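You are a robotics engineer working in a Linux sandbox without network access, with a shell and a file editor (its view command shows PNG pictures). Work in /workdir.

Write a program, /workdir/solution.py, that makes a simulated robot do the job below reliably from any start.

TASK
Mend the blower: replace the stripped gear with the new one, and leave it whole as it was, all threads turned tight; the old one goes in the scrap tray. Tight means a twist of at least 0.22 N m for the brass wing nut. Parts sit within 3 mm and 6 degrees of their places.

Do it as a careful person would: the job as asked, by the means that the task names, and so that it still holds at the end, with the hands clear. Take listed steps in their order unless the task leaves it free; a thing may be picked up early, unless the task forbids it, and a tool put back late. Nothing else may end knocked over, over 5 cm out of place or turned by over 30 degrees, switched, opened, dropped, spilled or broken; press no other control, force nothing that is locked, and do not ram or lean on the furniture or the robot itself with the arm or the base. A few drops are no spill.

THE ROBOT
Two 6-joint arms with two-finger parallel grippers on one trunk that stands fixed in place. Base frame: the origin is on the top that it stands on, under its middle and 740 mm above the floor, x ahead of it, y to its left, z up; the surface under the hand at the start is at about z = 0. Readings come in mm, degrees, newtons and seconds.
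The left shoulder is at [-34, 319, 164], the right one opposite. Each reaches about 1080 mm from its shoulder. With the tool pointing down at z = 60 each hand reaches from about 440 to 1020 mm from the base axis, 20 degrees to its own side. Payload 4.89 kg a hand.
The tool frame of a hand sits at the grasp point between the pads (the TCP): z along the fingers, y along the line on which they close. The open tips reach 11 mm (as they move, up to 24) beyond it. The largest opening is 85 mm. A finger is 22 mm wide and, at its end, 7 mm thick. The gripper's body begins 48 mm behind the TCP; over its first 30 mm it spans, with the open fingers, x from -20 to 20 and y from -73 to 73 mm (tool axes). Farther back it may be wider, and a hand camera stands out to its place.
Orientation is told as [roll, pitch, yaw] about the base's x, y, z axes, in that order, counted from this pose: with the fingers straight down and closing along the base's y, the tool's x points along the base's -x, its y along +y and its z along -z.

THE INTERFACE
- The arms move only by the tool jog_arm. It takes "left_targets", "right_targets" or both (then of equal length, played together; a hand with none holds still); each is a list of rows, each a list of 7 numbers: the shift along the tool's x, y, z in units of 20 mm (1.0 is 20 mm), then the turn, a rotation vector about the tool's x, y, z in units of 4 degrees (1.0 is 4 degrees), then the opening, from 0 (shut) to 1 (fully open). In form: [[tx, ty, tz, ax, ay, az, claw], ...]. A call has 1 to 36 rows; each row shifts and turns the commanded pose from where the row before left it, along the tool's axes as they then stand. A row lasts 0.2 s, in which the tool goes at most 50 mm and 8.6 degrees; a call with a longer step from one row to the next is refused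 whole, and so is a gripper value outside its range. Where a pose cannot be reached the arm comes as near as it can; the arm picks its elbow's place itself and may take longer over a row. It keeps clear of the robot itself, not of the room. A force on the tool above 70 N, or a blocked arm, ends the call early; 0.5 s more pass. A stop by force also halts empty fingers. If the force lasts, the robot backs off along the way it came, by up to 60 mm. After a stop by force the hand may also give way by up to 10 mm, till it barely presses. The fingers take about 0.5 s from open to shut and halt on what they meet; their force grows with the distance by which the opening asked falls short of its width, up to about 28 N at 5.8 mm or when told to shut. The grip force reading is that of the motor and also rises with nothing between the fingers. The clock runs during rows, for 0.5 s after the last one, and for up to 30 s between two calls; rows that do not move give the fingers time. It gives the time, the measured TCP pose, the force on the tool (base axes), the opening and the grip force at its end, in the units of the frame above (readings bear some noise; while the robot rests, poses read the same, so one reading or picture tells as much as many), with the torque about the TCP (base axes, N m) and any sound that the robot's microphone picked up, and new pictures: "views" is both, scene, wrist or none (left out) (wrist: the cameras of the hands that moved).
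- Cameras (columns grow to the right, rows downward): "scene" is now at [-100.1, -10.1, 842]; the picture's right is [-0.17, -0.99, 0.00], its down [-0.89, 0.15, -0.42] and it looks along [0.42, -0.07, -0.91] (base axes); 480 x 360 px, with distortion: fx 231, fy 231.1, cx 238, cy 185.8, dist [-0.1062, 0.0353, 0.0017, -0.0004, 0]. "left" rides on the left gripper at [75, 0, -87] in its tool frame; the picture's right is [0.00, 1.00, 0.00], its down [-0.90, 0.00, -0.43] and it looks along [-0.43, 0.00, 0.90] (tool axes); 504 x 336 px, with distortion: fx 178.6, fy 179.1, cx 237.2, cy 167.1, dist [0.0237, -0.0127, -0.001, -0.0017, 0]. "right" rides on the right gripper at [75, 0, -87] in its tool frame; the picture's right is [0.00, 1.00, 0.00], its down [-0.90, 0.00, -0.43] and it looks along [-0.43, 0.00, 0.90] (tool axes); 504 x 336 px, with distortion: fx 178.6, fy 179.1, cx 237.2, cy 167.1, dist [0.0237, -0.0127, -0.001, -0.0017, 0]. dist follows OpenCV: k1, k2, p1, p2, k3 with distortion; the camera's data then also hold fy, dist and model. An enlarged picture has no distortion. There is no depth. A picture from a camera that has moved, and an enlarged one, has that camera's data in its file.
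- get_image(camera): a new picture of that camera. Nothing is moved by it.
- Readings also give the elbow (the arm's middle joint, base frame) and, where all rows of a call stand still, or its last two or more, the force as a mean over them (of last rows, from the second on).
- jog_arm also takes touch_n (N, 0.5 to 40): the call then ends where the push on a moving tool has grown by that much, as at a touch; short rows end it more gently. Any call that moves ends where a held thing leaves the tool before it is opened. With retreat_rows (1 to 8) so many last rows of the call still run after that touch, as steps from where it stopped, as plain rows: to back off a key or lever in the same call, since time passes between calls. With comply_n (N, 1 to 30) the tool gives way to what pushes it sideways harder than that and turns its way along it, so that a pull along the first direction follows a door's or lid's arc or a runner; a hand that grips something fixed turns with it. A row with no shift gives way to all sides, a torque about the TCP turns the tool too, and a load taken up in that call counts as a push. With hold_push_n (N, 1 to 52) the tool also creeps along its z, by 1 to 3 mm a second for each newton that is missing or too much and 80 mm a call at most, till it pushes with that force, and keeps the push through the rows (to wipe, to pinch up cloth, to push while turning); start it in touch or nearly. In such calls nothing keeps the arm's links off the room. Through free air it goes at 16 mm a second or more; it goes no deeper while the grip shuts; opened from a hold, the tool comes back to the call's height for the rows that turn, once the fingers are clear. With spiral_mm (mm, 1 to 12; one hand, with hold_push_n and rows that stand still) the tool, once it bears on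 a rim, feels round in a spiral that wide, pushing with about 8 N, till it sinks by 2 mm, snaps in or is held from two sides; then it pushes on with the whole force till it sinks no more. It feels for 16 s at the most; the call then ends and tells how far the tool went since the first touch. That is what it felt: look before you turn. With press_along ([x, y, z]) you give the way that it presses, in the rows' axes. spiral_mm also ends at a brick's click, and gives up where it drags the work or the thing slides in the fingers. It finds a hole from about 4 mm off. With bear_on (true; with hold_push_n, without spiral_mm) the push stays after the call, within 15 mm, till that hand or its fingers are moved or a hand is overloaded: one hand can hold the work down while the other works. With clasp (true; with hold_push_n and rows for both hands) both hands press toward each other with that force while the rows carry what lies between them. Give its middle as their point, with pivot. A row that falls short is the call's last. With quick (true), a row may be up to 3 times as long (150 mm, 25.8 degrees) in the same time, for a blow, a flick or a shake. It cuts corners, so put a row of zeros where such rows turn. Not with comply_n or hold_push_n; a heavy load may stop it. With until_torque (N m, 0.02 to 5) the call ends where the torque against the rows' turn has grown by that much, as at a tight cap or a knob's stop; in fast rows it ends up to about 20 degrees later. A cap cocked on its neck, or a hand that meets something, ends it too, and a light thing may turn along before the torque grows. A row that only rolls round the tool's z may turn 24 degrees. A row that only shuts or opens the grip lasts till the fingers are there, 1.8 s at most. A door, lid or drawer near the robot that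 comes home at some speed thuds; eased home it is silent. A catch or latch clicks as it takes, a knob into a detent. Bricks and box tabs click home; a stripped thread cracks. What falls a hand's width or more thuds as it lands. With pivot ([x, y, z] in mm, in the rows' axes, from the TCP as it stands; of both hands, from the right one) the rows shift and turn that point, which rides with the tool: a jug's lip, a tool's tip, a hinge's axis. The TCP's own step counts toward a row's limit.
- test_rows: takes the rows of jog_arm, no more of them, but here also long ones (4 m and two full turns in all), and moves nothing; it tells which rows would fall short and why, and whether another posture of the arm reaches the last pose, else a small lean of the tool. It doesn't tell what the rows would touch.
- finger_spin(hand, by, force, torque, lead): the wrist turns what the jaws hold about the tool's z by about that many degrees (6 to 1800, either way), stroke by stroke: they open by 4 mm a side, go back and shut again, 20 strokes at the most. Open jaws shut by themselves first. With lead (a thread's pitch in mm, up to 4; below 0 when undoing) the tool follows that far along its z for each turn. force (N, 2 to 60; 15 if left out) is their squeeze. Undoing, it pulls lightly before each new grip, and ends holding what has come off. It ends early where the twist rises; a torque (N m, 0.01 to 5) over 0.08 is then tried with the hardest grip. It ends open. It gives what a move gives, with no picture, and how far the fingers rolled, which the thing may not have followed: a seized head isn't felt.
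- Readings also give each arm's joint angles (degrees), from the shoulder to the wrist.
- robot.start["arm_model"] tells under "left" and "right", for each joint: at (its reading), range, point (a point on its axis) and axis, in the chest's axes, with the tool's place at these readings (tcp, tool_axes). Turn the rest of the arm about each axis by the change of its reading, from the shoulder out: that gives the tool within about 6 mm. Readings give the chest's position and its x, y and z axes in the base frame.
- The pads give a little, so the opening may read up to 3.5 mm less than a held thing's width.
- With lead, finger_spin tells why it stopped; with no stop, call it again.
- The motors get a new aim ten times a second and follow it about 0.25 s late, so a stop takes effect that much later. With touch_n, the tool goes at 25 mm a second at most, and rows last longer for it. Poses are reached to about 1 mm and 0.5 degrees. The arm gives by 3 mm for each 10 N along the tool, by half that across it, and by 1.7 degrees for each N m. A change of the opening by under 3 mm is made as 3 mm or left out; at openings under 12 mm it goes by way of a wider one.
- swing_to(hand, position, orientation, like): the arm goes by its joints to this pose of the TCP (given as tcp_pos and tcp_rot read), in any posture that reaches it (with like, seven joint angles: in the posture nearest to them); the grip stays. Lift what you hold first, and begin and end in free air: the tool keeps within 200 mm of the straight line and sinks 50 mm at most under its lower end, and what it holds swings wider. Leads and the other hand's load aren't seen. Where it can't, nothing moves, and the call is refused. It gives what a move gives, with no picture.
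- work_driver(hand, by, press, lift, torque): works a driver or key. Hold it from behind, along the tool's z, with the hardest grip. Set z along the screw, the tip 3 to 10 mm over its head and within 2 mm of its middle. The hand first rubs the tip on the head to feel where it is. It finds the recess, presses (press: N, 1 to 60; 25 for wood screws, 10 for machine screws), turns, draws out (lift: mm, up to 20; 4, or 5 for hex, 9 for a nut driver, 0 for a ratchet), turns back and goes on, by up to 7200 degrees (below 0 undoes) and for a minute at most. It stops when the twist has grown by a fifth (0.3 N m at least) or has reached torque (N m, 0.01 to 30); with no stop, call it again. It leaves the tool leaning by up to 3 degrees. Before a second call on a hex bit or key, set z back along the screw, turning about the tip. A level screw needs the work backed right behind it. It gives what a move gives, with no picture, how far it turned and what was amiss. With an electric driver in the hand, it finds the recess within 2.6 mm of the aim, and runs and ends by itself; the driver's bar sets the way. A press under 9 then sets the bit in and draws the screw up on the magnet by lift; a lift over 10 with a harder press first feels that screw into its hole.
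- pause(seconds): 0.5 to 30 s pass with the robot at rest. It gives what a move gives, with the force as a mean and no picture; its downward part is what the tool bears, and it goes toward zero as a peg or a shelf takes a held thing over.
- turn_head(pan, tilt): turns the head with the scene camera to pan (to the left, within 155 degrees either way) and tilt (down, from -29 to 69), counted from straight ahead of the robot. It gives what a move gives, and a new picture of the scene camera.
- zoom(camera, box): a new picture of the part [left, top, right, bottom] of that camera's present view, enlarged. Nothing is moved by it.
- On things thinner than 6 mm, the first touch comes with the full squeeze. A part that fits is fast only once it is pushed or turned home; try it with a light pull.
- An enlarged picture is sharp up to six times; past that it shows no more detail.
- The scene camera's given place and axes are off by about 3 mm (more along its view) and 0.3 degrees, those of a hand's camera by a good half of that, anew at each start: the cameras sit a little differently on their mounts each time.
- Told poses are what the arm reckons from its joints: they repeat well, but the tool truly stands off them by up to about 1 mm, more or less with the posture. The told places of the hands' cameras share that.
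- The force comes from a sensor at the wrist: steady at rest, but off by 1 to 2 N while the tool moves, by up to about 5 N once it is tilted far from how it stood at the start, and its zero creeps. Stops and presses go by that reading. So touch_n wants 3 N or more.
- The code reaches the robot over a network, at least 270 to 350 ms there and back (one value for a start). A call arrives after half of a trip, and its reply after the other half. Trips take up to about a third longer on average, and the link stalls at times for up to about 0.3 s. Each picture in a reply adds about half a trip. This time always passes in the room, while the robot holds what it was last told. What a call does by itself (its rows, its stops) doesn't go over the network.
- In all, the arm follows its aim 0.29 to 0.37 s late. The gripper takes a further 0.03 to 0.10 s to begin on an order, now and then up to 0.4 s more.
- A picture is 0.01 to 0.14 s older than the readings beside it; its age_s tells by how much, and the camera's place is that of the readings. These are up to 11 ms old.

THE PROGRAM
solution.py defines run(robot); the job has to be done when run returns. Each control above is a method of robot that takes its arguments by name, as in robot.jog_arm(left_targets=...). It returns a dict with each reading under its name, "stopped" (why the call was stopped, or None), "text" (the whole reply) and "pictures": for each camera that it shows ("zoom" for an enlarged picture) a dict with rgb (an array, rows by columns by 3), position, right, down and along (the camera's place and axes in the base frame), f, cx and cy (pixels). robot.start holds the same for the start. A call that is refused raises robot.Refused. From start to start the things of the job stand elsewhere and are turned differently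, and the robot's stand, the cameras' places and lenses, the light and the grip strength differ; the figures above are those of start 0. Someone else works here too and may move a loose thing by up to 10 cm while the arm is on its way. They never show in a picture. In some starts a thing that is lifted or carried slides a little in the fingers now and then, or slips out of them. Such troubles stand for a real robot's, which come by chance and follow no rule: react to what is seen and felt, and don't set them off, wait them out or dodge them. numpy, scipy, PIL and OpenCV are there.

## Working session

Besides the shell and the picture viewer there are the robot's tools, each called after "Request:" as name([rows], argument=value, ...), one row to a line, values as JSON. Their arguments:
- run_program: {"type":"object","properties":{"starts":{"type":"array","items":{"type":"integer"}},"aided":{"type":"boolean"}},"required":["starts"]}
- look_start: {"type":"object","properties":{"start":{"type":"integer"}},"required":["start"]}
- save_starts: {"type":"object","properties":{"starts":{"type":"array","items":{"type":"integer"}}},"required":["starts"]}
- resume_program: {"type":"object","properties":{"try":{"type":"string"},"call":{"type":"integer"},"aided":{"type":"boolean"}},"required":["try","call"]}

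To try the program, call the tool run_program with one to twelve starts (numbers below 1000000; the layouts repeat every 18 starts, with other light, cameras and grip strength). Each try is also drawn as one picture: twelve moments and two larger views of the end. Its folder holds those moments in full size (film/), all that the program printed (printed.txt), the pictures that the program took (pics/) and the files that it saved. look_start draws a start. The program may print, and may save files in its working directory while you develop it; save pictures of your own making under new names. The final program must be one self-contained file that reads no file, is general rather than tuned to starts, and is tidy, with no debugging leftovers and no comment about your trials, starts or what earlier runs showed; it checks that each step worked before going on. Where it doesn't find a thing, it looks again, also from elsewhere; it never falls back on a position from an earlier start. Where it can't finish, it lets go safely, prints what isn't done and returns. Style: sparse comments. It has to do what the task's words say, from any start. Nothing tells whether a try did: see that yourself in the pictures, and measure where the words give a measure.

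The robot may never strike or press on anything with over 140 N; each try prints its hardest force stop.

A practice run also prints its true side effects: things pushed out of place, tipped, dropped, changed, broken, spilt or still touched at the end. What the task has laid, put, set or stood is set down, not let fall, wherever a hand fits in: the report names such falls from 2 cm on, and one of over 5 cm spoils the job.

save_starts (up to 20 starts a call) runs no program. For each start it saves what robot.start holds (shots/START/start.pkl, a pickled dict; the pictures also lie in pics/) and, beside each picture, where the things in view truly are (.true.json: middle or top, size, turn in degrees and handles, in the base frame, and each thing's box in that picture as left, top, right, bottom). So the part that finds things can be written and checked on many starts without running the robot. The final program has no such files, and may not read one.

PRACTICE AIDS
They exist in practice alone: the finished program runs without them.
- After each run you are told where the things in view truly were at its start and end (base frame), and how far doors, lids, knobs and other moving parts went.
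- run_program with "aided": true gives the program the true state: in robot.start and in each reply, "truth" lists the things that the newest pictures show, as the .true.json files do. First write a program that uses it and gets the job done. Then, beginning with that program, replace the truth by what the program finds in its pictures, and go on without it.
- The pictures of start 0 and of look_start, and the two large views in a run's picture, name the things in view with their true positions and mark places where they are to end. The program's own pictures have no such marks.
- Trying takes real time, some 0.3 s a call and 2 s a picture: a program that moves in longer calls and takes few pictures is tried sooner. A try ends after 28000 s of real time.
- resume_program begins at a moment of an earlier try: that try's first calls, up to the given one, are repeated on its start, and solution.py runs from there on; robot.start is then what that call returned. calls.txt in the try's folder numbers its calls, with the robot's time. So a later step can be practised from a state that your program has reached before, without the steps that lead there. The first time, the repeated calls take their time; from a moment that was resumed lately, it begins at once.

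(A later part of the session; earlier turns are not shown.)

```bash
cd /workdir; cat src/i_job.py
```

```text
# ---------------------------------------------------------------- gripping a part that lies anyhow

SLANTS = np.array(list(itertools.product(np.arange(-45, 61, 7.5), (0, -15, 15, -30, 30))))
SLANTED = np.array([frame(pitch=lean, roll=side) @ FLIP for lean, side in SLANTS])
AWKWARD = np.abs(SLANTS) @ [0.15, 0.5]


@functools.lru_cache(maxsize=None)
def gripper_dots(gap):
    return gripper_shape(gap).dots(3)


def tilts(part, hold):
    """How far from upright the part is, for each slant of the tool."""
    return np.degrees(np.arccos(np.clip(SLANTED[:, 2, :3] @ (hold @ inv(part.rest))[:3, 2], -1, 1)))


def setting(part, hold, gap):
    """How ill the held part can be set upright on the table, and the pose in which that goes best."""
    lowest = (apply(hold, part.shape.corners) @ SLANTED[:, 2, :3].T).min(0)
    fall = np.maximum(0, lowest - (gripper_dots(round(gap)) @ SLANTED[:, 2, :3].T).min(0))
    costs = tilts(part, hold) + AWKWARD + fall ** 2 / 3
    k = costs.argmin()
    return costs[k], raised(SLANTED[k] @ hold, fall[k] - lowest[k])


class Relief:
    """The heights of what stands round a part, with and without it."""

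    def __init__(self, part, others):
        self.dots = apply(part.pose, part.shape.dots(1.5))
        axis = np.arange(-part.radius - 110, part.radius + 110, 1.5)
        spots = np.stack(np.meshgrid(axis, axis, indexing='ij'), -1) + self.dots[:, :2].mean(0)
        own, ground = (shape.heights(spots.reshape(-1, 2)).reshape(spots.shape[:2])
                       for shape in (Shape().add(part.shape, part.pose), others))
        self.corner, self.ground = spots[0, 0], cv2.dilate(ground, np.ones((3, 3))) + 1.5
        self.whole = np.maximum(self.ground, own)

    def lack(self, heights, tool, gap):
        """How much higher the gripper would have to be."""
        points = apply(tool, gripper_dots(round(gap)))
        i, j = np.clip(np.round((points[:, :2] - self.corner) / 1.5).astype(int), 0, len(heights) - 1).T
        return (heights[i, j] - points[:, 2]).max()

    def pinch(self, tips, spare):
        """The deepest grip at or above these tips: its flaw, the tool's pose and the width. None if it wouldn't hold."""
        for _ in range(4):
            x, y, z = apply(inv(tips), self.dots).T
            between = (np.abs(x) < 11) & (z < 0) & (z > -38)
            low, high = y[between].min(initial=1000), y[between].max(initial=-1000)
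            width = high - low
            if not 10 < width < 85 - spare:
                return None
            tips = tips @ frame(y=(low + high) / 2)
            tool = tips @ frame(z=-fingertip(width))
            lack = max(self.lack(self.ground, tool, width), self.lack(self.whole, tool, width + spare))
            if lack < 0.3:
                contacts = [np.c_[x, z][between & (np.abs(y - side) < 0.8)] for side in (low, high)]
                inset = min(np.minimum(11 - np.abs(spots[:, 0]), -spots[:, 1]).max() for spots in contacts)
                skew = cdist(*contacts).min() / width
                return (5 * max(0, 7 - inset) + 80 * skew, tool, width) if inset > 2.5 and skew < 0.45 else None
            tips = raised(tips, lack)
        return None


# ---------------------------------------------------------------- handling the parts

HOVER = 85.0
LEANS = (0, 8, -8, 15, -15, 22, -22)


class Handling(Bench):
    @property
    def slipped(self):
        """Whether the fingers are shut on nothing, or on the bare stud or shaft."""
        x, y, z = apply(inv(self.blower.pose) @ self.arm.at, [0, 0, 20])
        return self.arm.gap < (15 if min(abs(x), abs(x - SHAFT)) < 16 and abs(y) < 10 and z < 141 else 3)

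    def strain(self, arm, part, pose, grasp, touched):
        """How ill it suits the arm to grip the part there, and to rise with it."""
        tool = pose @ grasp
        slant = 0.0
        if self.blower in touched and part is not self.nut:
            slant = abs(wrap(yaw_of(inv(self.blower.pose) @ tool), 180))
        if slant > 25:
            return np.inf
        load = NO_LOAD if pose is part.pose else carried(inv(grasp), part.balls)
        strains = [self.space.strain(arm, T, part.opening, load, part, touched) for T in (tool, raised(tool, HOVER))]
        if self.blower in touched and part is self.nut:
            strains.append(self.window(arm, tool)[0])
        return slant / 2 + max(strains)

    def window(self, arm, tool):
        """How ill it suits the arm to turn the wing nut, and the roll round which its strokes go best."""
        poses = [arm.pose([*arm.polar(tool)[:5], roll]) for roll in range(-165, 166, 55)]
        strains = [self.space.strain(arm, T, self.nut.opening, NO_LOAD, self.nut, self.round_about(self.blower)) for T in poses]
        return min((max(strains[k:k + 5]), 55 * (k - 1)) for k in range(3))

    def round_about(self, thing):
        """What the fingers may come close to at that thing."""
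        return [self.blower, *self.blower.parts] if thing is self.blower or thing in self.blower.parts else [thing]

    def goals(self, part, target):
        if target is self.blower:
            return part.alike(self.blower.pose @ part.seat)
        return [self.tray.pose @ frame(x, 0, 4, yaw) for x in (0, -22, 22) for yaw in range(0, 360, 40)]

    def reluctance(self, arm, tool):
        """What speaks against that hand: a change of arms, and grips like this one that went wrong."""
        alike = sum(one is arm and norm(step_between(tool, other)) < 15 for one, other in self.missed)
        return 25 * (arm is not self.arm) + 15 * (not arm.calibrated) + 80 * alike

    def carriage(self, arm, part, grasp, target, start):
        """The strain and index of the goals to which the arm can carry the part, the easiest first."""
        goals, state = self.goals(part, target), (part.width, carried(inv(grasp), part.balls), part)
        costs = [self.strain(arm, part, goal, grasp, self.round_about(target)) for goal in goals]
        for k in np.argsort(costs)[:4]:
            if costs[k] < np.inf and self.space.passable(arm, start, raised(goals[k] @ grasp, HOVER), state):
                yield costs[k], k

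    def choose(self, part, target=None, leans=LEANS):
        """The arm and grasp that serve best to take the part and bring it to the target, if any do."""
        best, choice = np.inf, None
        upright = part is self.nut and part in self.blower.parts
        for lean, arm, turn in itertools.product([0] if upright else leans, self.arms, part.turns):
            grasp = part.grasp(turn, lean)
            over = raised(part.pose @ grasp, HOVER)
            cost = 4 * abs(lean) + self.reluctance(arm, part.pose @ grasp)
            if cost < best:
                cost += self.strain(arm, part, part.pose, grasp, self.round_about(part))
            if cost < best and target:
                cost += next(self.carriage(arm, part, grasp, target, over), [np.inf])[0]
            if cost < best and self.space.passable(arm, arm.at, over, (part.opening, NO_LOAD, None)):
                best, choice = cost, (arm, grasp)
                said = arm.name, turn, lean, round(cost)  #dbg
        print('choose', part.name, target and target.name, choice and said)  #dbg
        return choice

    def reach_over(self, arm, tool, opening):
        self.missed.append((arm, tool))
        arm.opening = opening
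        if not self.space.go(arm, raised(tool, HOVER)):
            raise Stuck(f'no clear way for the {arm.name} arm')

    def take_hold(self, part, arm, grasp):
        """Close the fingers on the part, looking at it on the way."""
        seated = part in self.blower.parts
        base = self.blower if seated else part
        self.use(arm)
        if not arm.calibrated:
            self.calibrate(base)
        self.reach_over(arm, part.pose @ grasp, part.opening)
        self.sight(base, 25)
        if seated and part is self.crank:
            turn = yaw_of(self.sight_on_blower(part, 10))
            part.seat = frame(*part.seat[:3, 3], turn)
            self.new.seat = frame(*self.new.seat[:3, 3], -GEARING * turn)
        if seated and part is self.nut:
            local = self.sight_on_blower(part, 90)
            self.blower.parts[part] = frame(z=local[2, 3], yaw=yaw_of(local))
            self.blower.update()
            arm.mid_roll = self.window(arm, part.pose @ grasp)[1]
            grasp = min(map(part.grasp, part.turns), key=lambda one: abs(arm.polar(part.pose @ one)[5] - arm.mid_roll))
        above = 25 if seated else part.boxes[0, 5]
        arm.settle(raised(part.pose @ grasp, HOVER))
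        if arm.creep(above - HOVER, 8, gently=0):
            raise Gone(base)
        if not seated:
            self.sight(part)
        arm.settle(raised(part.pose @ grasp, above))
        if arm.creep((part.pose @ grasp - arm.at)[2, 3], 6, gently=6):
            raise Gone(base)
        arm.settle(part.pose @ grasp)
        arm.idle_twist = arm.reading('moment')[2]
        arm.grip(0)
        print('  gripped', part.name, arm.gap, arm.reading('ft_force'), arm.reading('moment'), step_between(part.pose @ grasp, arm.at))  #dbg
        if not part.fills(arm.gap):
            raise Gone(base)
        arm.held, arm.hold, part.fell = part, inv(grasp), None
        self.missed.pop()

    def lift(self):
        """Draw the part off the blower or up from the table."""
        arm, part = self.arm, self.held
        drawn = 0.0
        if part in self.blower.parts:
            drawn = part.draw + 4
            if arm.creep(drawn, 15, gently=0):
                raise Stuck(f'the {part.name} does not come off')
            del self.blower.parts[part]
            self.blower.update()
        arm.move(raised(arm.at, HOVER - drawn))
        self.sight_held()

    def lower(self, goal, gently=20, beyond=8):
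        """Go straight down till the load bears; tells how far it then is above the goal."""
        if not self.arm.creep(goal[2, 3] - beyond - self.arm.at[2, 3], 6, gently):
            raise Stuck(f'nothing bears the {self.held.name}')
        if self.slipped:
            raise Stuck(f'the {self.held.name} has slipped out')
        return self.arm.at[2, 3] - goal[2, 3]

    def let_go(self, opening=None):
        arm, part = self.arm, self.held
        self.place(part, arm.at @ arm.hold)
        arm.grip(opening or max(part.opening, min(arm.gap + 10, 85)))
        arm.held = None
        arm.move(raised(arm.at, HOVER))

    def lay_down(self, shared=False, blind=False):
        """Lay the part on a free place. Blind, it isn't known well how it sits in the fingers."""
        arm, part = self.arm, self.held
        grasp, attitude = inv(arm.hold), setting(part, arm.hold, arm.gap)[1] if blind else part.rest
        attitude = frame(*-apply(attitude, part.middle)[:2]) @ attitude
        for spot in itertools.islice(self.space.free_spots(arm, part, shared), 20):
            poses = [frame(*spot, 0, yaw) @ attitude for yaw in range(0, 360, 30)]
            poses = [pose for pose in poses if self.space.table.bare[cell_of(apply(pose, part.corners))].min() > 8]
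            ranked = sorted(((self.strain(arm, part, pose, grasp, []), pose) for pose in poses), key=lambda one: one[0])
            pose = next((pose for cost, pose in ranked[:3]
                         if cost < np.inf and self.space.go(arm, raised(pose @ grasp, HOVER))), None)
            if pose is None:
                continue
            if not blind:
                self.sight_held()
                grasp = inv(arm.hold)
                arm.settle(raised(pose @ grasp, HOVER))
            short = self.lower(pose @ grasp, 60, 30) if blind else self.lower(pose @ grasp)
            print('  laid', part.name, round(short, 1))  #dbg
            if short < 5 or blind:
                self.let_go()
                part.pose, part.astray = pose, blind
                return self.seek(part) if blind else self.sight(part, 25)
            arm.move(raised(arm.at, HOVER - short))
        raise Stuck(f'no room on the table for the {part.name}')

    def bring(self, target):
        """Carry the part over the target and look at both. Gives the pose where the part is to go."""
        arm, part = self.arm, self.held

        def over():
            return raised(self.goals(part, target)[k] @ inv(arm.hold), HOVER)

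        for _, k in self.carriage(arm, part, inv(arm.hold), target, arm.at):
            if part is self.cover:
                # From straight above, the cover would hide the blower.
                asides = [(self.space.strain(arm, T, *arm.state), T) for T in (over() @ frame(y=y) for y in (-125, 125))]
                if any(cost < np.inf and self.space.go(arm, T) for cost, T in sorted(asides, key=lambda one: one[0])):
                    self.sight(target, 25)
            if self.space.go(arm, over()):
                self.sight_held()
                if part is not self.cover:
                    self.sight(target, 25)
                arm.settle(over())
                return self.goals(part, target)[k]
        raise Stuck(f'the {target.name} is out of reach')

    def push(self, rows=None, **options):
        arm = self.arm
        arm.jog(rows or [arm.row()] * 3, hold_push_n=8, press_along=(-arm.at[2, :3]).tolist(), **options)
        print('  push', len(rows or []), options, arm.reading('ft_force'), self.link.readings['stopped'])  #dbg

    def rock(self):
        """Turn the part to and fro under a light push, so that teeth or flats can drop in."""
        arm = self.arm
        turn = np.r_[0, 0, 0, arm.at[2, :3] * (0.5 if self.held is self.cover else 2.5)]
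        self.push([arm.row(turn * way) for way in [1] * 4 + [-1] * 8 + [1] * 6 + [-1] * 2])

    def feel(self):
        """Feel round for the hole."""
        self.push(spiral_mm=3)

    def slide_on(self, pose):
        """Slide the part down onto the blower, to that pose."""
        arm, part = self.arm, self.held
        goal = pose @ inv(arm.hold)
        if arm.creep(part.draw + 5 - HOVER, 6, gently=0):
            raise Stuck(f'the {part.name} met something over the blower')
        arm.settle(raised(goal, part.draw + 5))
        for remedy in (self.push, self.feel, self.rock, self.feel, self.rock, None):
            short = self.lower(goal, gently=HOVER)
            print('  lowered', part.name, round(short, 2), arm.reading('ft_force'), arm.reading('moment'), step_between(goal, arm.at))  #dbg
            if -4 < short < 3:
                self.blower.parts[part] = inv(self.blower.pose) @ pose
                return self.let_go()
            if short < 0 or not remedy:
                raise Stuck(f'the {part.name} does not go on')
            remedy()


# ---------------------------------------------------------------- picking up what has fallen

class Righting(Handling):
    def choose_pinch(self, part):
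        """The arm, tool pose, width and opening that serve best to set the part upright."""
        relief = Relief(part, self.surroundings(part))
        turned = [(awkward, frame(yaw=yaw) @ slant) for awkward, slant in zip(AWKWARD, SLANTED) for yaw in range(0, 360, 10)]
        hopes = [awkward + min(tilts(part, inv(T) @ part.pose) + AWKWARD) for awkward, T in turned]
        best, choice, blocked = np.inf, None, 0
        for k, site, x, spare in itertools.product(np.argsort(hopes), apply(part.pose, part.sites), (0, -7, 7), (13, 7)):
            if hopes[k] + 25 > best or blocked > 40:
                break
            grip = relief.pinch(frame(*site) @ turned[k][1] @ frame(x, 0, 11), spare)
            if not grip:
                continue
            flaw, tool, width = grip
            flaw += turned[k][0] + setting(part, inv(tool) @ part.pose, width)[0] + 15 * (spare < 10)
            for arm in self.arms:
                cost, over = flaw + self.reluctance(arm, tool) / 2, raised(tool, HOVER)
                if cost < best:
                    cost += max(self.space.strain(arm, T, width + spare, NO_LOAD, part, self.things) for T in (tool, over)) / 3
                if cost < best and not self.space.passable(arm, arm.at, over, (width + spare, NO_LOAD, None)):
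                    blocked += 1
                elif cost < best:
                    best, choice = cost, (arm, tool, width, width + spare)
                    said = arm.name, SLANTS[k // 36], round(width), spare, 'hope', round(hopes[k]), 'grip', round(grip[0]), 'cost', round(cost)  #dbg
        if not choice:
            part.lost = True
            raise Stuck(f'the {part.name} lies where the fingers cannot take it')
        print('pinch', part.name, *said)  #dbg
        return choice

    def way_out(self, part):
        """How far and which way the part has to go to be out from under the gear case."""
        x, y, z = apply(inv(self.blower.pose) @ part.pose, part.shape.dots(3)).T
        under = (z < 44) & (x > 0) & (x < 106) & (np.abs(y) < 48)
        if not under.any():
            return 0.0, UP
        lengths = [112 - x[under].min(), 54 - y[under].min(), 54 + y[under].max()]
        return min(lengths), self.blower.pose[:3, :3] @ [(1, 0, 0.03), (0, 1, 0.03), (0, -1, 0.03)][np.argmin(lengths)]

    def pinch_up(self, part):
        arm, tool, width, opening = self.choose_pinch(part)
        self.use(arm)
        self.reach_over(arm, tool, opening)
        arm.settle(raised(tool, HOVER))
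        if all(arm.creep((tool - arm.at)[2, 3], 6, gently=40) for _ in range(2)) and (arm.at - tool)[2, 3] > 3:
            raise Gone(part)
        arm.grip(0)
        print('  pinched', part.name, round(width, 1), arm.gap, arm.reading('ft_force'), step_between(tool, arm.at))  #dbg
        if arm.gap < max(3.5, width / 4):
            raise Gone(part)
        arm.held, arm.hold, part.fell = part, inv(arm.at) @ part.pose, None
        length, way = self.way_out(part)
        if length and arm.creep(length, 9, gently=0, way=way) or arm.creep(HOVER, 9, gently=0):
            arm.creep(tool[2, 3] - arm.at[2, 3], 4, gently=HOVER)
            self.let_go(opening)
            raise Gone(part)
        self.missed.pop()

    def right(self, part):
        """Stand the part upright on a free place, turning it over in stages if need be."""
        for _ in range(5):
            self.pinch_up(part)
            self.lay_down(blind=True)
            if not part.astray:
                return
        raise Stuck(f'the {part.name} does not stand')


# ---------------------------------------------------------------- the wing nut

PITCH, FORK, TIGHT = 1.25, 21.0, 0.3


class Threading(Handling):
    def roll_rows(self, by, pace=22.5):
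        count = int(np.ceil(abs(by) / pace))
        return [self.arm.row([0, 0, 0, 0, 0, by / count]) for _ in range(count)]

    def stroke_left(self, way):
        """How far the hand may still roll clockwise (way 1) or the other way (-1)."""
        return 90 - way * self.arm.side * (self.arm.polar(self.arm.at)[5] - self.arm.mid_roll)

    def stroke(self, by, pace, **options):
        """Turn the nut, following the thread; tells whether that ended early."""
        arm = self.arm
        rows = self.roll_rows(by, pace)
        rows.insert(len(rows) // 2, arm.row([0, 0, PITCH * by / 360, 0, 0, 0]))
        stopped = arm.jog(rows + [arm.row()], **options)
        print('  stroke', round(by), arm.reading('ft_force'), arm.reading('moment'), arm.at[:3, 3], arm.gap, stopped)  #dbg
        if abs(arm.gap - self.nut.width) > 2:
            raise Stuck('the wing nut has turned in the fingers')
        return bool(stopped)

    def reset_fingers(self, roll, opening):
        """Let go of the nut, roll the hand and close it again to that opening."""
        arm = self.arm
        arm.opening = self.nut.opening
        rows = [arm.row(), *self.roll_rows(roll), arm.row()]
        arm.opening = opening
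        if arm.jog(rows + [arm.row()]) or abs(arm.gap - (opening or self.nut.width)) > 3:
            raise Stuck('the wing nut was missed')

    def threaded(self):
        """Whether the nut holds against a light pull."""
        arm = self.arm
        before = arm.rest()
        arm.jog([arm.row([0, 0, -2.5, 0, 0, 0])] + [arm.row()] * 4)
        pull = (before - arm.reading('ft_force'))[2]
        print('  pull', before, round(pull, 1), arm.at[:3, 3])  #dbg
        arm.jog([arm.row([0, 0, 2.5, 0, 0, 0]), arm.row()])
        return pull > 2.8

    def nut_height(self):
        return (inv(self.blower.pose) @ self.arm.at @ self.arm.hold)[2, 3]

    def unscrew(self):
        pace = 6.0
        for _ in range(22):
            if self.stroke_left(-1) > 5:
                self.stroke(-self.stroke_left(-1), pace)
                pace = 22.5
            if self.nut_height() > self.nut.seat[2, 3] - 1.2 and not self.threaded():
                return
            self.reset_fingers(180, 0)
        raise Stuck('the wing nut does not come off')

    def run_down(self):
        """Turn the nut down, slowly on the last turns; tells whether the twist rose."""
        self.arm.jog([self.arm.row([0, 0, 0.6, 0, 0, 0])])
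        while self.nut_height() > NUT_DOWN - 3:
            pace = 22.5 if self.nut_height() > NUT_DOWN + 1.5 else 7.5
            if self.stroke_left(1) > 5 and self.stroke(self.stroke_left(1), pace, until_torque=0.12):
                return True
            self.reset_fingers(-180, 0)
        return False

    def tighten(self):
        """Lay the fingers across the wings, where they can't slide off, and turn till the twist stays over the mark."""
        arm, twists = self.arm, [0.0]
        self.reset_fingers(-65 if self.stroke_left(-1) > 45 else 115, FORK)
        while min(twists[-2:]) < TIGHT:
            if len(twists) > 30:
                raise Stuck('the wing nut does not get tight')
            arm.jog(self.roll_rows(3.5 if twists[-1] < TIGHT / 2 else 2) + [arm.row()] * 3)
            twists.append(arm.reading('moment')[2] - arm.idle_twist)
            print('   twist', round(arm.polar(arm.at)[5], 1), arm.reading('ft_force'), arm.reading('moment'), arm.gap, self.link.readings['stopped'])  #dbg
        print('  twists', np.array(twists), arm.idle_twist, arm.gap)  #dbg


# ---------------------------------------------------------------- the job

class Job(Threading, Righting):
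    def grab(self, part, target=None):
        """Take hold of the part, first moving it to a better place if no firm grasp serves where it is."""
        choice = self.choose(part, target, LEANS[:3] if target else LEANS)
        if not choice and (target or part not in self.blower.parts):
            if part in self.blower.parts or self.choose(part):
                self.pick(part)
                self.lay_down(shared=True)
            else:
                self.right(part)
            choice = self.choose(part, target) or self.choose(part)
        if not choice:
            raise Stuck(f'the {part.name} is out of reach')
        self.take_hold(part, *choice)

    def pick(self, part, target=None):
        if self.held is part:
            return
        self.grab(part, target)
        if part is self.nut and part in self.blower.parts:
            self.unscrew()
        self.lift()

    def put_aside(self, part):
        if part in self.blower.parts or self.held is part:
            self.pick(part)
            self.lay_down()

    def scrapped(self, part):
        extent = np.abs(apply(inv(self.tray.pose) @ part.pose, part.shape.corners)).max(0)
        return part is self.old and self.held is not part and np.all(extent < [66, 51, 58])

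    def scrap(self, part):
        if self.scrapped(part):
            part.astray = False
            return
        self.pick(part, self.tray)
        pose = self.bring(self.tray)
        short = self.lower(pose @ inv(self.arm.hold))
        print('  in tray', round(short, 1))  #dbg
        if short > 6:
            raise Stuck(f'the {part.name} is not on the floor of the tray')
        self.let_go()
        self.sight(self.tray)

    def sits(self, part):
        """Whether the part is seen in its place on the blower."""
        self.sight(self.blower, 10)
        local = self.sight_on_blower(part)
        return norm((local - part.seat)[:3, 3]) < 2.5 and tilt_of(local) < 5.5

    def put_on(self, part):
        if part in self.blower.parts:
            self.put_aside(part)
        self.pick(part, self.blower)
        self.slide_on(self.bring(self.blower))
        if not self.sits(part):
            raise Stuck(f'the {part.name} does not sit in its place')

    def screw_on(self, nut):
        if nut not in self.blower.parts:
            self.put_on(nut)
        self.grab(nut)
        bears = self.run_down()
        if bears:
            self.tighten()
        self.blower.parts[nut] = frame(z=NUT_DOWN)
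        self.let_go()
        self.sight(self.blower, 10)
        if self.sight_on_blower(nut, 90)[2, 3] > NUT_DOWN + 2.5:
            self.put_aside(nut)
            raise Stuck('the wing nut did not go down the thread')
        if not bears:
            raise Stuck('the wing nut is not tight yet')

    def free_hand(self):
        """Get the hand up and clear. A part that is still on the blower is left there."""
        arm, part = self.arm, self.held
        if part in self.blower.parts and part is not self.nut and not self.slipped:
            arm.creep(-part.draw - 8, 4, gently=part.draw + 8)
        if not part or part in self.blower.parts or self.slipped:
            arm.held = None
            arm.grip(arm.opening or min(85.0, arm.gap + 10))
        if arm.at[2, 3] < 230:
            arm.creep(min(HOVER, 240 - arm.at[2, 3]), 25, gently=0)

    def recover(self, trouble, repeated):
        """Come back to a state in which the place of every thing is known, and every part is upright."""
        if isinstance(trouble, Gone):
            thing = trouble.thing
            thing.lost = True
            thing.astray |= thing in self.blower.parts or thing in self.parts and repeated
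        elif self.held and self.slipped:
            self.held.pose, self.held.lost, self.held.astray = self.arm.at @ self.arm.hold, True, True
        if self.arm:
            self.free_hand()
        if self.held and not any(thing.lost for thing in self.things):
            self.lay_down(blind=True)
        for thing in self.things:
            if thing.lost:
                self.seek(thing)
        for part in self.parts:
            if part.astray and not self.held and not (repeated and self.scrapped(part)):
                self.right(part)

    def attempt(self, step, part):
        troubles = []
        while len(troubles) < 9:
            try:
                if troubles:
                    self.recover(troubles[-1], str(troubles[-1]) in map(str, troubles[:-1]))
                return step(part)
            except Stuck as trouble:
                print(f'Trouble: {trouble}.')
                troubles.append(trouble)
        raise troubles[-1]

    def steps(self):
        return [('take off the crank', self.put_aside, self.crank), ('take off the wing nut', self.put_aside, self.nut),
                ('take off the cover', self.put_aside, self.cover), ('scrap the stripped gear', self.scrap, self.old),
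                ('put on the new gear', self.put_on, self.new), ('put on the cover', self.put_on, self.cover),
                ('tighten the wing nut', self.screw_on, self.nut), ('put on the crank', self.put_on, self.crank)]

    def withdraw(self):
        """Set down whatever is held, and park."""
        if self.arm and self.held:
            self.free_hand()
        if self.held:
            try:
                self.lay_down(blind=True)
            except Stuck:
                if self.held:
                    self.arm.creep(-self.arm.at[2, 3], 4)
                    self.let_go()
        self.use(None)


def run(robot):
    job = Job(robot)
    steps = job.steps()
    try:
        job.survey()
        while steps:
            job.attempt(*steps[0][1:])
            del steps[0]
        print('The blower is mended.')
    except Stuck as trouble:
        print(f'Giving up, as {trouble}. Not done: {", ".join(step[0] for step in steps)}.')
    try:
        job.withdraw()
    except Stuck as trouble:
        print(f'The hands are not parked, as {trouble}.')
```

```bash
cd /workdir; cat src/f_arm.py src/h_bench.py
```

```text
# ---------------------------------------------------------------- talking to the robot

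class Stuck(Exception):
    """A step can't be done as planned."""


class Link:
    """Makes the robot's calls and keeps the newest readings."""

    def __init__(self, robot):
        self.robot, self.readings = robot, robot.start

    def __call__(self, control, **arguments):
        try:
            reply = getattr(self.robot, control)(**arguments)
        except self.robot.Refused as refusal:
            raise Stuck(f'{control} was refused: {refusal}')
        if 'left_tcp_pos' in reply:
            self.readings = reply
        return reply

    def zoom(self, camera, whole, points, margin, screen=None):
        """An enlarged picture of the points, given the camera's whole view."""
        pixels = whole.pixels(points)
        pad = margin * whole.scale(np.mean(points, axis=0))
        low, high = np.clip(pixels.min(0) - pad, 0, whole.size), np.clip(pixels.max(0) + pad, 0, whole.size)
        size = whole.size * np.clip(np.max((high - low) / whole.size), 1 / 6, 0.8)
        corner = np.clip((low + high - size) / 2, 0, whole.size - size)
        reply = self('zoom', camera=camera, box=[int(v) for v in (*corner, *(corner + size))])
        return Picture(reply['pictures']['zoom'], whole.mount, screen)


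class Arm(Linkage):
    PARK = np.array([45.0, 100, 763, 0, 0, 0])

    def __init__(self, name, link):
        start = link.readings
        super().__init__(np.add(start['arm_model'][name]['point'][0], start['chest position']))
        self.name, self.link = name, link
        self.opening = 85.0
        self.held, self.hold, self.idle_twist, self.mid_roll = None, None, 0.0, 0.0
        self.camera = Picture(start['pictures'][name], np.zeros(6))
        self.bracket = inv(self.at) @ self.camera.told
        self.calibrated = False

    def reading(self, what):
        return np.array(self.link.readings[f'{self.name}_{what}'], float)

    @property
    def at(self):
        return frame(*self.reading('tcp_pos'), *self.reading('tcp_rot')[::-1]) @ FLIP

    @property
    def gap(self):
        return float(self.reading('finger_gap'))

    @property
    def swing(self):
        return float(self.reading('joint angles')[0])

    @property
    def load(self):
        return carried(self.hold, self.held.balls) if self.held else NO_LOAD

    @property
    def state(self):
        """What the hand is like on its way: the gap, the load and the part held."""
        return self.gap if self.held else max(self.gap, self.opening), self.load, self.held

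    def fold(self):
        """Draw the hand up over the shoulder, which stays as it is."""
        T = self.pose([self.swing, *self.PARK[1:]]) @ FLIP
        self.link('swing_to', hand=self.name, position=T[:3, 3].tolist(), orientation=[0, 0, yaw_of(T)],
                  like=[self.swing, -20, 0, 42, 22, 90, 0])

    def row(self, step=np.zeros(6)):
        return [*(float(v) for v in np.asarray(step) / [20, 20, 20, 4, 4, 4]), self.opening / 85]

    def steps(self, way, pace, turn=8.0):
        """Poses along a way (of polar places), at most pace mm and turn degrees apart."""
        poses = [self.pose(way[0])]
        for a, b in zip(way, way[1:]):
            probe = [self.pose(a + (b - a) * t) for t in np.linspace(0, 1, 9)]
            moves = np.array([step_between(p, q) for p, q in zip(probe, probe[1:])])
            longest = np.linalg.norm(moves.reshape(-1, 2, 3), axis=2).max(0) * 8
            count = int(np.ceil(max(longest[0] / pace, longest[1] / turn) - 1e-3))
            poses += [self.pose(a + (b - a) * (k + 1) / count) for k in range(count)]
        return poses

    def rows(self, way, pace, turn=8.0):
        poses = self.steps(way, pace, turn)
        return [self.row(step_between(a, b)) for a, b in zip(poses, poses[1:])] or [self.row()]

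    def jog(self, rows, **options):
        """Run the rows; tells why they stopped early, if they did."""
        stopped = None
        while rows and not stopped:
            stopped = self.link('jog_arm', **{f'{self.name}_targets': rows[:36]}, **options)['stopped']
            rows = rows[36:]
        if self.held and self.opening == 0 and self.gap < 3:
            raise Stuck(f'the {self.held.name} has slipped out')
        return stopped

    def can(self, way):
        for pace in (60, 120, 240):
            rows = self.rows(way, pace, pace / 4)
            if len(rows) <= 36:
                return 'fall short' not in self.link('test_rows', **{f'{self.name}_targets': rows})['text']
        return False

    def follow(self, way, pace, turn=8.0):
        for _ in range(2):
            stopped = self.jog(self.rows(way, pace, turn) + [self.row()])
            off = norm(step_between(self.at, self.pose(way[-1]))[:3])
            if stopped or off > 25:
                break
            if off < 5:
                return
            way = [self.polar(self.at), way[-1]]
        raise Stuck(f'the {self.name} hand did not arrive: {stopped or "it fell short"}')

    def move(self, goal, pace=15.0):
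        self.follow([self.polar(self.at), self.polar(goal)], pace, 6.0)

    def settle(self, goal):
        for _ in range(2):
            off = step_between(self.at, goal)
            if max(norm(off[:3]), norm(off[3:])) > 0.75:
                self.move(goal, pace=5)

    def creep(self, by, touch, gently=12.0, way=UP):
        """Go that far along the way, the last stretch gently; tells whether the hand met something."""
        ahead = way @ self.at[:3, :3] * np.sign(by)
        rows, slow = [], min(abs(by), gently)
        for length, pace in ((abs(by) - slow, 5), (slow, 2)):
            count = int(np.ceil(length / pace))
            rows += [self.row(np.r_[ahead * length / count, 0, 0, 0]) for _ in range(count)]
        return bool(self.jog(rows + [self.row()], touch_n=touch))

    def grip(self, opening):
        self.opening = opening
        self.jog([self.row()])

    def rest(self):
        """The force on the tool, standing still."""
        self.jog([self.row()] * 2)
        return self.reading('ft_force')

    def look(self, points, margin, screen):
        self.camera.told = self.at @ self.bracket
        screen.add(gripper_shape(self.gap), self.at, drawn=False)
        return self.link.zoom(self.name, self.camera, points, margin, screen)


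# ---------------------------------------------------------------- knowing where things are

LIKELY, SURE = 0.19, 0.32


class Gone(Stuck):
    """A thing isn't where it was last seen."""

    def __init__(self, thing):
        super().__init__(f'the {thing.name} is not where it was')
        self.thing = thing


class Bench:
    """The robot at its table, and what it has seen there."""

    def __init__(self, robot):
        self.link = Link(robot)
        self.arms = [Arm(name, self.link) for name in ('left', 'right')]
        self.arm, self.missed = None, []
        self.old, self.new = make_gear('stripped gear', 'brown', 0.35), make_gear('new gear', 'gold', 0.5)
        self.cover, self.nut, self.crank = make_cover(), make_nut(), make_crank()
        self.tray, self.leaflet = make_tray(), make_leaflet()
        self.blower = Blower({self.old: self.old.seat, self.cover: self.cover.seat, self.nut: frame(z=NUT_DOWN),
                              self.crank: self.crank.seat @ frame(pitch=3)})
        self.parts = [self.new, self.old, self.cover, self.nut, self.crank]
        self.things = [self.blower, self.tray, self.leaflet, *self.parts]
        self.space = Space(self.arms, self.things)

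    @property
    def held(self):
        return self.arm and self.arm.held

    def place(self, thing, pose):
        thing.pose = pose
        self.blower.update()

    def use(self, arm):
        """Only one arm works at a time; the other is parked."""
        if self.arm and self.arm is not arm:
            self.space.park(self.arm)
        self.arm = arm

    def standing(self, but):
        """The things that stand by themselves."""
        return [thing for thing in self.things
                if thing.pose is not None and thing not in (but, self.held) and thing not in self.blower.parts]

    def screen(self, thing):
        """What may hide the thing."""
        shape = Shape()
        if self.held is not thing and thing not in self.blower.parts:
            shape = self.surroundings(thing)
            if self.held:
                shape.add(self.held.shape, self.arm.at @ self.arm.hold, drawn=False)
        return shape

    def look(self, thing, pose, margin):
        return self.arm.look(apply(pose, thing.shape.corners), margin, self.screen(thing))

    def overview(self, pan=0):
        self.use(None)
        return Picture(self.link('turn_head', pan=pan, tilt=66)['pictures']['scene'], np.zeros(6))

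    def survey(self):
        for arm in self.arms:
            arm.fold()
            self.space.note_parked(arm)
        self.seek(self.blower)
        for arm in self.arms:
            self.space.park(arm)
        whole = self.overview()
        self.space.table = Table(whole, np.vstack([*self.space.parked.values(), MAST]))
        self.find_leaflet(whole)
        for thing in (self.tray, self.new):
            self.seek(thing)

    def find_leaflet(self, whole):
        """The leaflet is in the arms' way; it stands where the picture is busiest with print."""
        spots = CELLS[::3, ::3][self.space.table.within[::3, ::3] > 130]
        face = np.array([[z / 2, y, z] for z in np.linspace(25, 240, 6) for y in np.linspace(-185, 185, 9)])
        best = LIKELY
        for pan in (0, -25, 25):
            view = self.overview(pan) if pan else whole
            busy = cv2.blur(np.float32(cv2.cornerMinEigenVal(view.layers[..., 0], 5, 3) > 0.018 ** 2), (9, 9))
            faces = (apply(frame(yaw=yaw), face) + np.c_[spots, np.zeros(len(spots))][:, None] for yaw in range(-90, 91, 10))
            share = np.max([cv2.remap(busy, np.float32(view.pixels(f)), None, cv2.INTER_LINEAR).mean(1) for f in faces], 0)
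            pose, score = search([view], self.leaflet.shape, spots[share >= 0.87 * share.max()], 12, range(-90, 91, 5), tries=8)
            print('leaflet', np.round(pose[:2, 3]), round(yaw_of(pose)), round(score, 2))  #dbg
            if score > best:
                best, self.leaflet.pose = score, pose
            if best > SURE:
                return

    def tiles(self):
        """Places that cover the table between them."""
        on = self.space.table.within > -20 if self.space.table else MIDDLE
        return sorted(CELLS[::45, ::45][on[::45, ::45]], key=lambda cell: norm(cell - [300, 0]))

    def hover(self, centre, height, roll=0.0, exact=False):
        """Bring a hand's camera over the place, calibrated if exact; tells whether that could be done."""
        for arm in [self.arm] if self.held else sorted(self.arms, key=lambda arm: (not arm.calibrated, arm is not self.arm)):
            arm.opening = 0 if arm.held else 85
            pose = self.space.vantage(arm, centre, height, roll)
            if pose is not None:
                self.use(arm)
                if exact and not arm.calibrated and not self.held:
                    self.calibrate(self.blower)
                if self.space.go(arm, pose):
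                    return True
        return False

    def from_above(self, centre):
        """A hand camera's whole view from over the place, or None."""
        if not self.hover(centre, 290):
            return None
        return Picture(self.link('get_image', camera=self.arm.name)['pictures'][self.arm.name], self.arm.camera.mount)

    def lookouts(self, thing):
        """Whole views in which to look for the thing, each with places to comb."""
        if thing.pose is not None:
            last = apply(thing.pose, thing.middle)[:2]
            yield self.from_above(last), [last]
        if not self.held:
            whole = self.overview()
            yield whole, []
            if self.space.table and thing is not self.blower:
                behind = self.blower.pose[:2, 3] + 110 * unit(self.blower.pose[:2, 3] - whole.eye[:2, 3])
                yield self.from_above(behind), [behind]
            yield self.overview(), self.tiles()
            for pan in (30, -30):
                yield self.overview(pan), []
        for tile in self.tiles() if self.space.table else ():
            yield self.from_above(tile), [tile]

    def find(self, thing):
        """Look for the thing standing on the table, from one place after another; tells whether it was found."""
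        shape = self.blower.rough if thing is self.blower else thing.shape
        step = 8 if thing is self.blower else 4 if thing.radius > 50 else 3
        yaws = np.arange(0, thing.period, 5 if thing.period < 90 else 8)
        for view, places in self.lookouts(thing):
            if view is None:
                continue
            leads = [(place, 128, SURE) for place in places]
            if thing.colour:
                mask = tints(view, thing.middle[2])[thing.colour] & self.vacant(thing, CELLS)
                leads[:0] = [(CELLS[patch].mean(0), 15 + 0.6 * thing.radius, LIKELY)
                             for patch in patches(mask, thing.radius ** 2 / 6)[:3]]
            for centre, reach, enough in leads:
                spots = grid(centre, reach + norm(thing.middle[:2]), step)
                spots = spots[self.vacant(thing, spots)]
                if not len(spots):
                    continue
                area = np.vstack([ring(reach + thing.radius, z, *centre, n=8) for z in (0, thing.middle[2])])
                if self.arm:
                    picture = self.arm.look(area, 0, self.screen(thing))
                else:
                    picture = self.link.zoom('scene', view, area, 0, self.screen(thing))
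                pose, score = search([picture], shape, spots, step, yaws, thing.rest)
                print('find', thing.name, self.arm and self.arm.name, np.round(centre), round(reach), '->', np.round(pose[:2, 3]), round(yaw_of(pose)), round(score, 2))  #dbg
                if score > enough:
                    thing.astray = False
                    self.place(thing, pose)
                    return True
        return False

    def vacant(self, thing, spots):
        """Which of the spots are on the table and not taken by something else."""
        flat = spots.reshape(-1, 2)
        free = np.ones(len(flat), bool)
        if self.space.table:
            free &= self.space.table.within[cell_of(flat)] > 0
        for other in self.standing(thing):
            if (thing, other) != (self.tray, self.old):
                free &= other.distances(np.c_[flat, np.full(len(flat), 10.0), np.zeros(len(flat))]) > 3
        return free.reshape(spots.shape[:-1])

    def surroundings(self, part, but=()):
        shape = Shape()
        for thing in self.standing(part):
            if thing not in but:
                shape.add(self.blower.rough if thing is self.blower else thing.shape, thing.pose, drawn=False)
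        return shape

    def sight_lines(self, view, part):
        """Lines (a point on the table and the camera's place) along which the view shows the part's colour."""
        known = self.surroundings(part, but=[self.tray] if part is self.cover else [self.tray, self.blower])
        for other in self.blower.parts if part is not self.cover else ():
            if other.colour != 'green':
                known.add(other.shape, other.pose, drawn=False)
        eye = view.eye[:3, 3]
        mask = tints(view, 0)[part.colour] & (self.space.table.within > 0)
        mask[mask] = ~known.hides(np.c_[CELLS[mask], np.zeros(mask.sum())], eye, grown=6)
        return [(np.r_[CELLS[patch].mean(0), 0], eye) for patch in patches(mask, part.spread ** 2 / 2.5)[:5]]

    @staticmethod
    def lying(part, pictures, line, reach):
        """The best pose near the line, with its evidence, for each way in which the part can lie on the table."""
        step = max(3, part.spread / 7)
        for lie in part.lies:
            site = apply(lie, part.sites[0])
            spots = grid(line[np.abs(line[:, 2] - site[2]).argmin()], reach, step)
            yaws = np.arange(0, part.period if abs(lie[2, 2]) > 0.9 else 360, 5)
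            yield search(pictures, part.shape, spots, step, yaws, frame(*-site[:2]) @ lie)

    def outline_near(self, part, spot):
        """Upright lines through the places round the spot where the hand's camera shows the part's outline."""
        picture = self.arm.look(ring(100 + part.radius, 0, *spot[:2]), 0, self.screen(part))
        found = [pose for pose, score in self.lying(part, [picture], spot[None], 100) if score > LIKELY]
        return [(foot, foot + 1000 * UP) for foot in (apply(pose, part.sites[0]) * [1, 1, 0] for pose in found)]

    def judge(self, part, pictures, line):
        """The pose along the line that the pictures bear out best and that something supports, with its evidence."""
        step, found = max(3, part.spread / 7), list(self.lying(part, pictures, line, part.spread + 10))
        shifts = np.array([[*spot, point[2]] for point in line for spot in grid(point, part.spread, step)])
        turns = [T @ frame(*-part.sites[0]) for T in part.tumbles]
        found += [(pose, 0.85 * score) for pose, score in search_freely(pictures, part.shape, turns, shifts, step)]
        around, dots = self.surroundings(part), part.shape.dots(3)
        misfits = [max(0, abs(around.depth(apply(pose, dots))) - 2.5) / 4.5 for pose, _ in found]
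        print('    ranks', ' '.join(f'{s:.2f}/{tilt_of(p):.0f}/{m:.1f}' for (p, s), m in zip(found[:12], misfits)))  #dbg
        return max(((pose, score * np.exp(-misfit ** 2)) for (pose, score), misfit in zip(found, misfits)), key=lambda one: one[1])

    def inspect(self, part, foot, eye):
        """Look from two sides for the part, lying anyhow along that line. Gives its pose and the evidence."""
        line = foot + np.outer(np.arange(5, 150, max(4.5, part.spread / 5)), (eye - foot) / eye[2])
        line = line[(line[:, 2] < 60) | (self.blower.distances(np.c_[line, np.zeros(len(line))]) < 60)]
        reach = part.spread + np.linalg.norm(part.shape.corners - part.sites[0], axis=1).max()
        area = np.vstack([ring(reach, z, x, y, n=8) for x, y, z in line[[0, -1]]])
        pictures = []
        for roll in (-80, 80):
            if self.hover(line.mean(0), line[-1, 2] + 50 + 0.6 * reach, roll, exact=True):
                pictures.append(self.arm.look(area, 0, self.screen(part)))
        if not pictures:
            return part.pose, 0.0
        pose, score = self.judge(part, pictures, line)
        return pose, score * (0.2 + 0.4 * len(pictures))

    def find_fallen(self, part):
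        """Look for a part that may lie in any attitude, on the table or on other things; near where it fell first."""
        if part.fell is None:
            part.fell = apply(part.pose, part.sites[0]) * [1, 1, 0]
        fell, best, found, tried = part.fell, 0.0, None, []
        for count, (view, _) in enumerate(self.lookouts(part)):
            lines = [*(self.sight_lines(view, part) if view else ()), (fell, fell + 1000 * UP)]
            if view and not count:
                lines += self.outline_near(part, fell)
            for foot, eye in sorted(lines, key=lambda line: norm(line[0] - fell) + 110 * (line[0] is fell)):
                away = norm(foot - fell)
                if away < 200 + 100 * count and all(norm(foot - other) > part.spread for other in tried):
                    tried.append(foot)
                    pose, score = self.inspect(part, foot, eye)
                    print('inspect', part.name, np.round(foot), round(away), '->', np.round(apply(pose, part.middle)), 'tilt', round(tilt_of(pose)), round(score, 2))  #dbg
                    best, found = max((best, found), (score / (1 + (away / 600) ** 2), pose), key=lambda one: one[0])
                    if best > 0.55 * part.clarity:
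                        break
            if best > max(0.55 - 0.08 * count, 0.3) * part.clarity:
                self.file(part, found)
                return True
        return False

    def seek(self, thing):
        thing.lost = True
        self.blower.parts.pop(thing, None)
        self.blower.update()
        searches = [self.find]
        if thing in self.parts and thing.pose is not None:
            searches.insert(0 if thing.astray else 1, self.find_fallen)
        if not any(look_for(thing) for look_for in searches):
            raise Stuck(f'the {thing.name} is nowhere to be seen')
        thing.lost = False

    def file(self, part, pose):
        """Note whether the part sits on the blower, stands free on the table or lies astray."""
        local, flat = inv(self.blower.pose) @ pose, pose @ inv(part.rest)
        off = step_between(part.seat, local)
        seated = (norm(off[:2]) < 2.5 and (-10 if part is self.nut else -3) < off[2] < 3 and tilt_of(local) < 6
                  and (part.period < 360 or abs(off[5]) < 10))
        free = min(other.distances(carried(pose, part.balls)).min() for other in self.standing(part)) > 0
        stands = free and abs(flat[2, 3]) < 4 and tilt_of(flat) < 7
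        part.astray = not (seated or stands)
        print('file', part.name, 'seated', seated, 'stands', stands, 'free', free, np.round(off))  #dbg
        if seated:
            self.blower.parts[part] = frame(*part.seat[:2, 3], local[2, 3] if part is self.nut else part.seat[2, 3], yaw_of(local))
        self.place(part, frame(*flat[:2, 3], 0, yaw_of(flat)) @ part.rest if stands else pose)

    def sight(self, thing, reach=0):
        """Measure the thing with the working hand's camera; it may be off by reach. Gives the picture."""
        picture = self.look(thing, thing.pose, reach + 8)
        pose = thing.pose
        if reach:
            step = 1.5 + thing.radius / 80
            yaws = yaw_of(pose) + np.array([0, -5, 5, -10, 10][:3 if thing.radius > 70 else 5])
            pose, _ = search([picture], thing.shape, grid(pose[:2, 3], reach, step), step, yaws, thing.rest)
        pose = fit([(picture, thing.shape)], pose, [3, 3, 0.3, 0.15, 0.15, 4], about=inv(thing.rest))
        score = evidence(picture, thing.shape, pose)
        print('  sight', thing.name, step_between(thing.pose, pose), round(score, 2))  #dbg
        if score < LIKELY:
            raise Gone(thing)
        self.place(thing, pose)
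        return picture

    def calibrate(self, thing):
        """Find how the hand's camera sits on its mount, from views of the thing at several rolls."""
        arm, pictures, seen = self.arm, [], []
        top = max(thing.shape.corners[:, 2].max(), 60)
        arm.opening = 85
        for roll, above in ((-100, 45), (0, 95), (100, 45)):
            pose = self.space.vantage(arm, apply(thing.pose, thing.shape.corners.mean(0)), top + above, roll)
            if pose is not None and self.space.go(arm, pose):
                pictures.append(self.sight(thing, 25))
                seen.append(thing.pose[:2, 3])
        if len(pictures) > 1:
            slopes = np.vstack([np.c_[np.eye(2), -picture.told[:2, :3]] for picture in pictures])
            prior = np.c_[np.zeros((3, 2)), 0.1 * np.eye(3)]
            found = np.linalg.lstsq(np.vstack([slopes, prior]), np.r_[np.ravel(seen), np.zeros(3)], rcond=None)[0]
            mount = arm.camera.mount
            mount[:3] += found[2:]
            pose = frame(*(found[:2] - seen[-1])) @ thing.pose
            for start in (3.0, 1.0):
                pose = fit([(picture, thing.shape) for picture in pictures], pose, [3, 3, 0.1, 0.1, 0.1, 3], start,
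                           inv(thing.rest), mount_doubt=[3, 3, 3, 0.25, 0.25, 0.25])
            print('mount', arm.name, arm.camera.mount, [round(evidence(p, thing.shape, pose), 2) for p in pictures], pose[:3, 3], round(yaw_of(pose), 2), round(tilt_of(pose), 2))  #dbg
            if min(evidence(picture, thing.shape, pose) for picture in pictures) < LIKELY or norm(mount[:3]) > 10:
                mount[:] = 0
                raise Gone(thing)
            self.place(thing, pose)
            arm.calibrated = True

    def sight_on_blower(self, part, turned=0):
        """Measure a part that sits on the blower and may be turned by that much. Gives its pose there."""
        pose = part.pose
        picture = self.look(part, pose, 12)
        if turned:
            yaws = yaw_of(pose) + np.arange(-turned, turned + 1, 120 / part.radius)
            rests = [inv(frame(*pose[:2, 3], 0, yaw_of(pose))) @ pose]
            if part is self.nut:
                rests = [frame(z=self.blower.pose[2, 3] + z) for z in np.linspace(NUT_DOWN, part.seat[2, 3], 5)]
            found = [search([picture], part.shape, grid(pose[:2, 3], 1, 1), 1.5, yaws, rest, tries=2) for rest in rests]
            pose = max(found, key=lambda one: one[1])[0]
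        pose = fit([(picture, part.shape)], pose, [0.5, 0.5, 3, 1.5, 1.5, 4])
        score = evidence(picture, part.shape, pose)
        print('  on blower', part.name, step_between(self.blower.pose @ part.seat, pose), round(score, 2))  #dbg
        if score < LIKELY:
            raise Gone(part)
        self.blower.parts[part] = inv(self.blower.pose) @ pose
        self.blower.update()
        return self.blower.parts[part]

    def sight_held(self):
        """Measure how the part sits in the fingers, where it may have slid or swung."""
        arm, part = self.arm, self.held
        picture = self.look(part, arm.at @ arm.hold, 12)
        tool = picture.told @ inv(arm.bracket)
        best, hold = -1.0, arm.hold
        for x, z, swing in itertools.product((0, -5, 5), (0, 5, -5), (0, -8, 8)):
            pose = nudged(tool, [x, 0, z, 0, swing, 0]) @ arm.hold
            for start in (3.0, 1.5):
                pose = fit([(picture, part.shape)], pose, [2, 0.4, 2, 0.5, 3, 1.5], start, inv(arm.hold))
            score = evidence(picture, part.shape, pose)
            if score > best:
                best, hold = score, inv(tool) @ pose
            if best > 0.85 * part.clarity:
                break
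        print('  held', part.name, step_between(np.eye(4), hold @ inv(arm.hold)), round(best, 2), x, z, swing, arm.gap)  #dbg
        if best < LIKELY or not part.fills(arm.gap):
            raise Stuck(f'the {part.name} has slid in the fingers')
        arm.hold = hold
```

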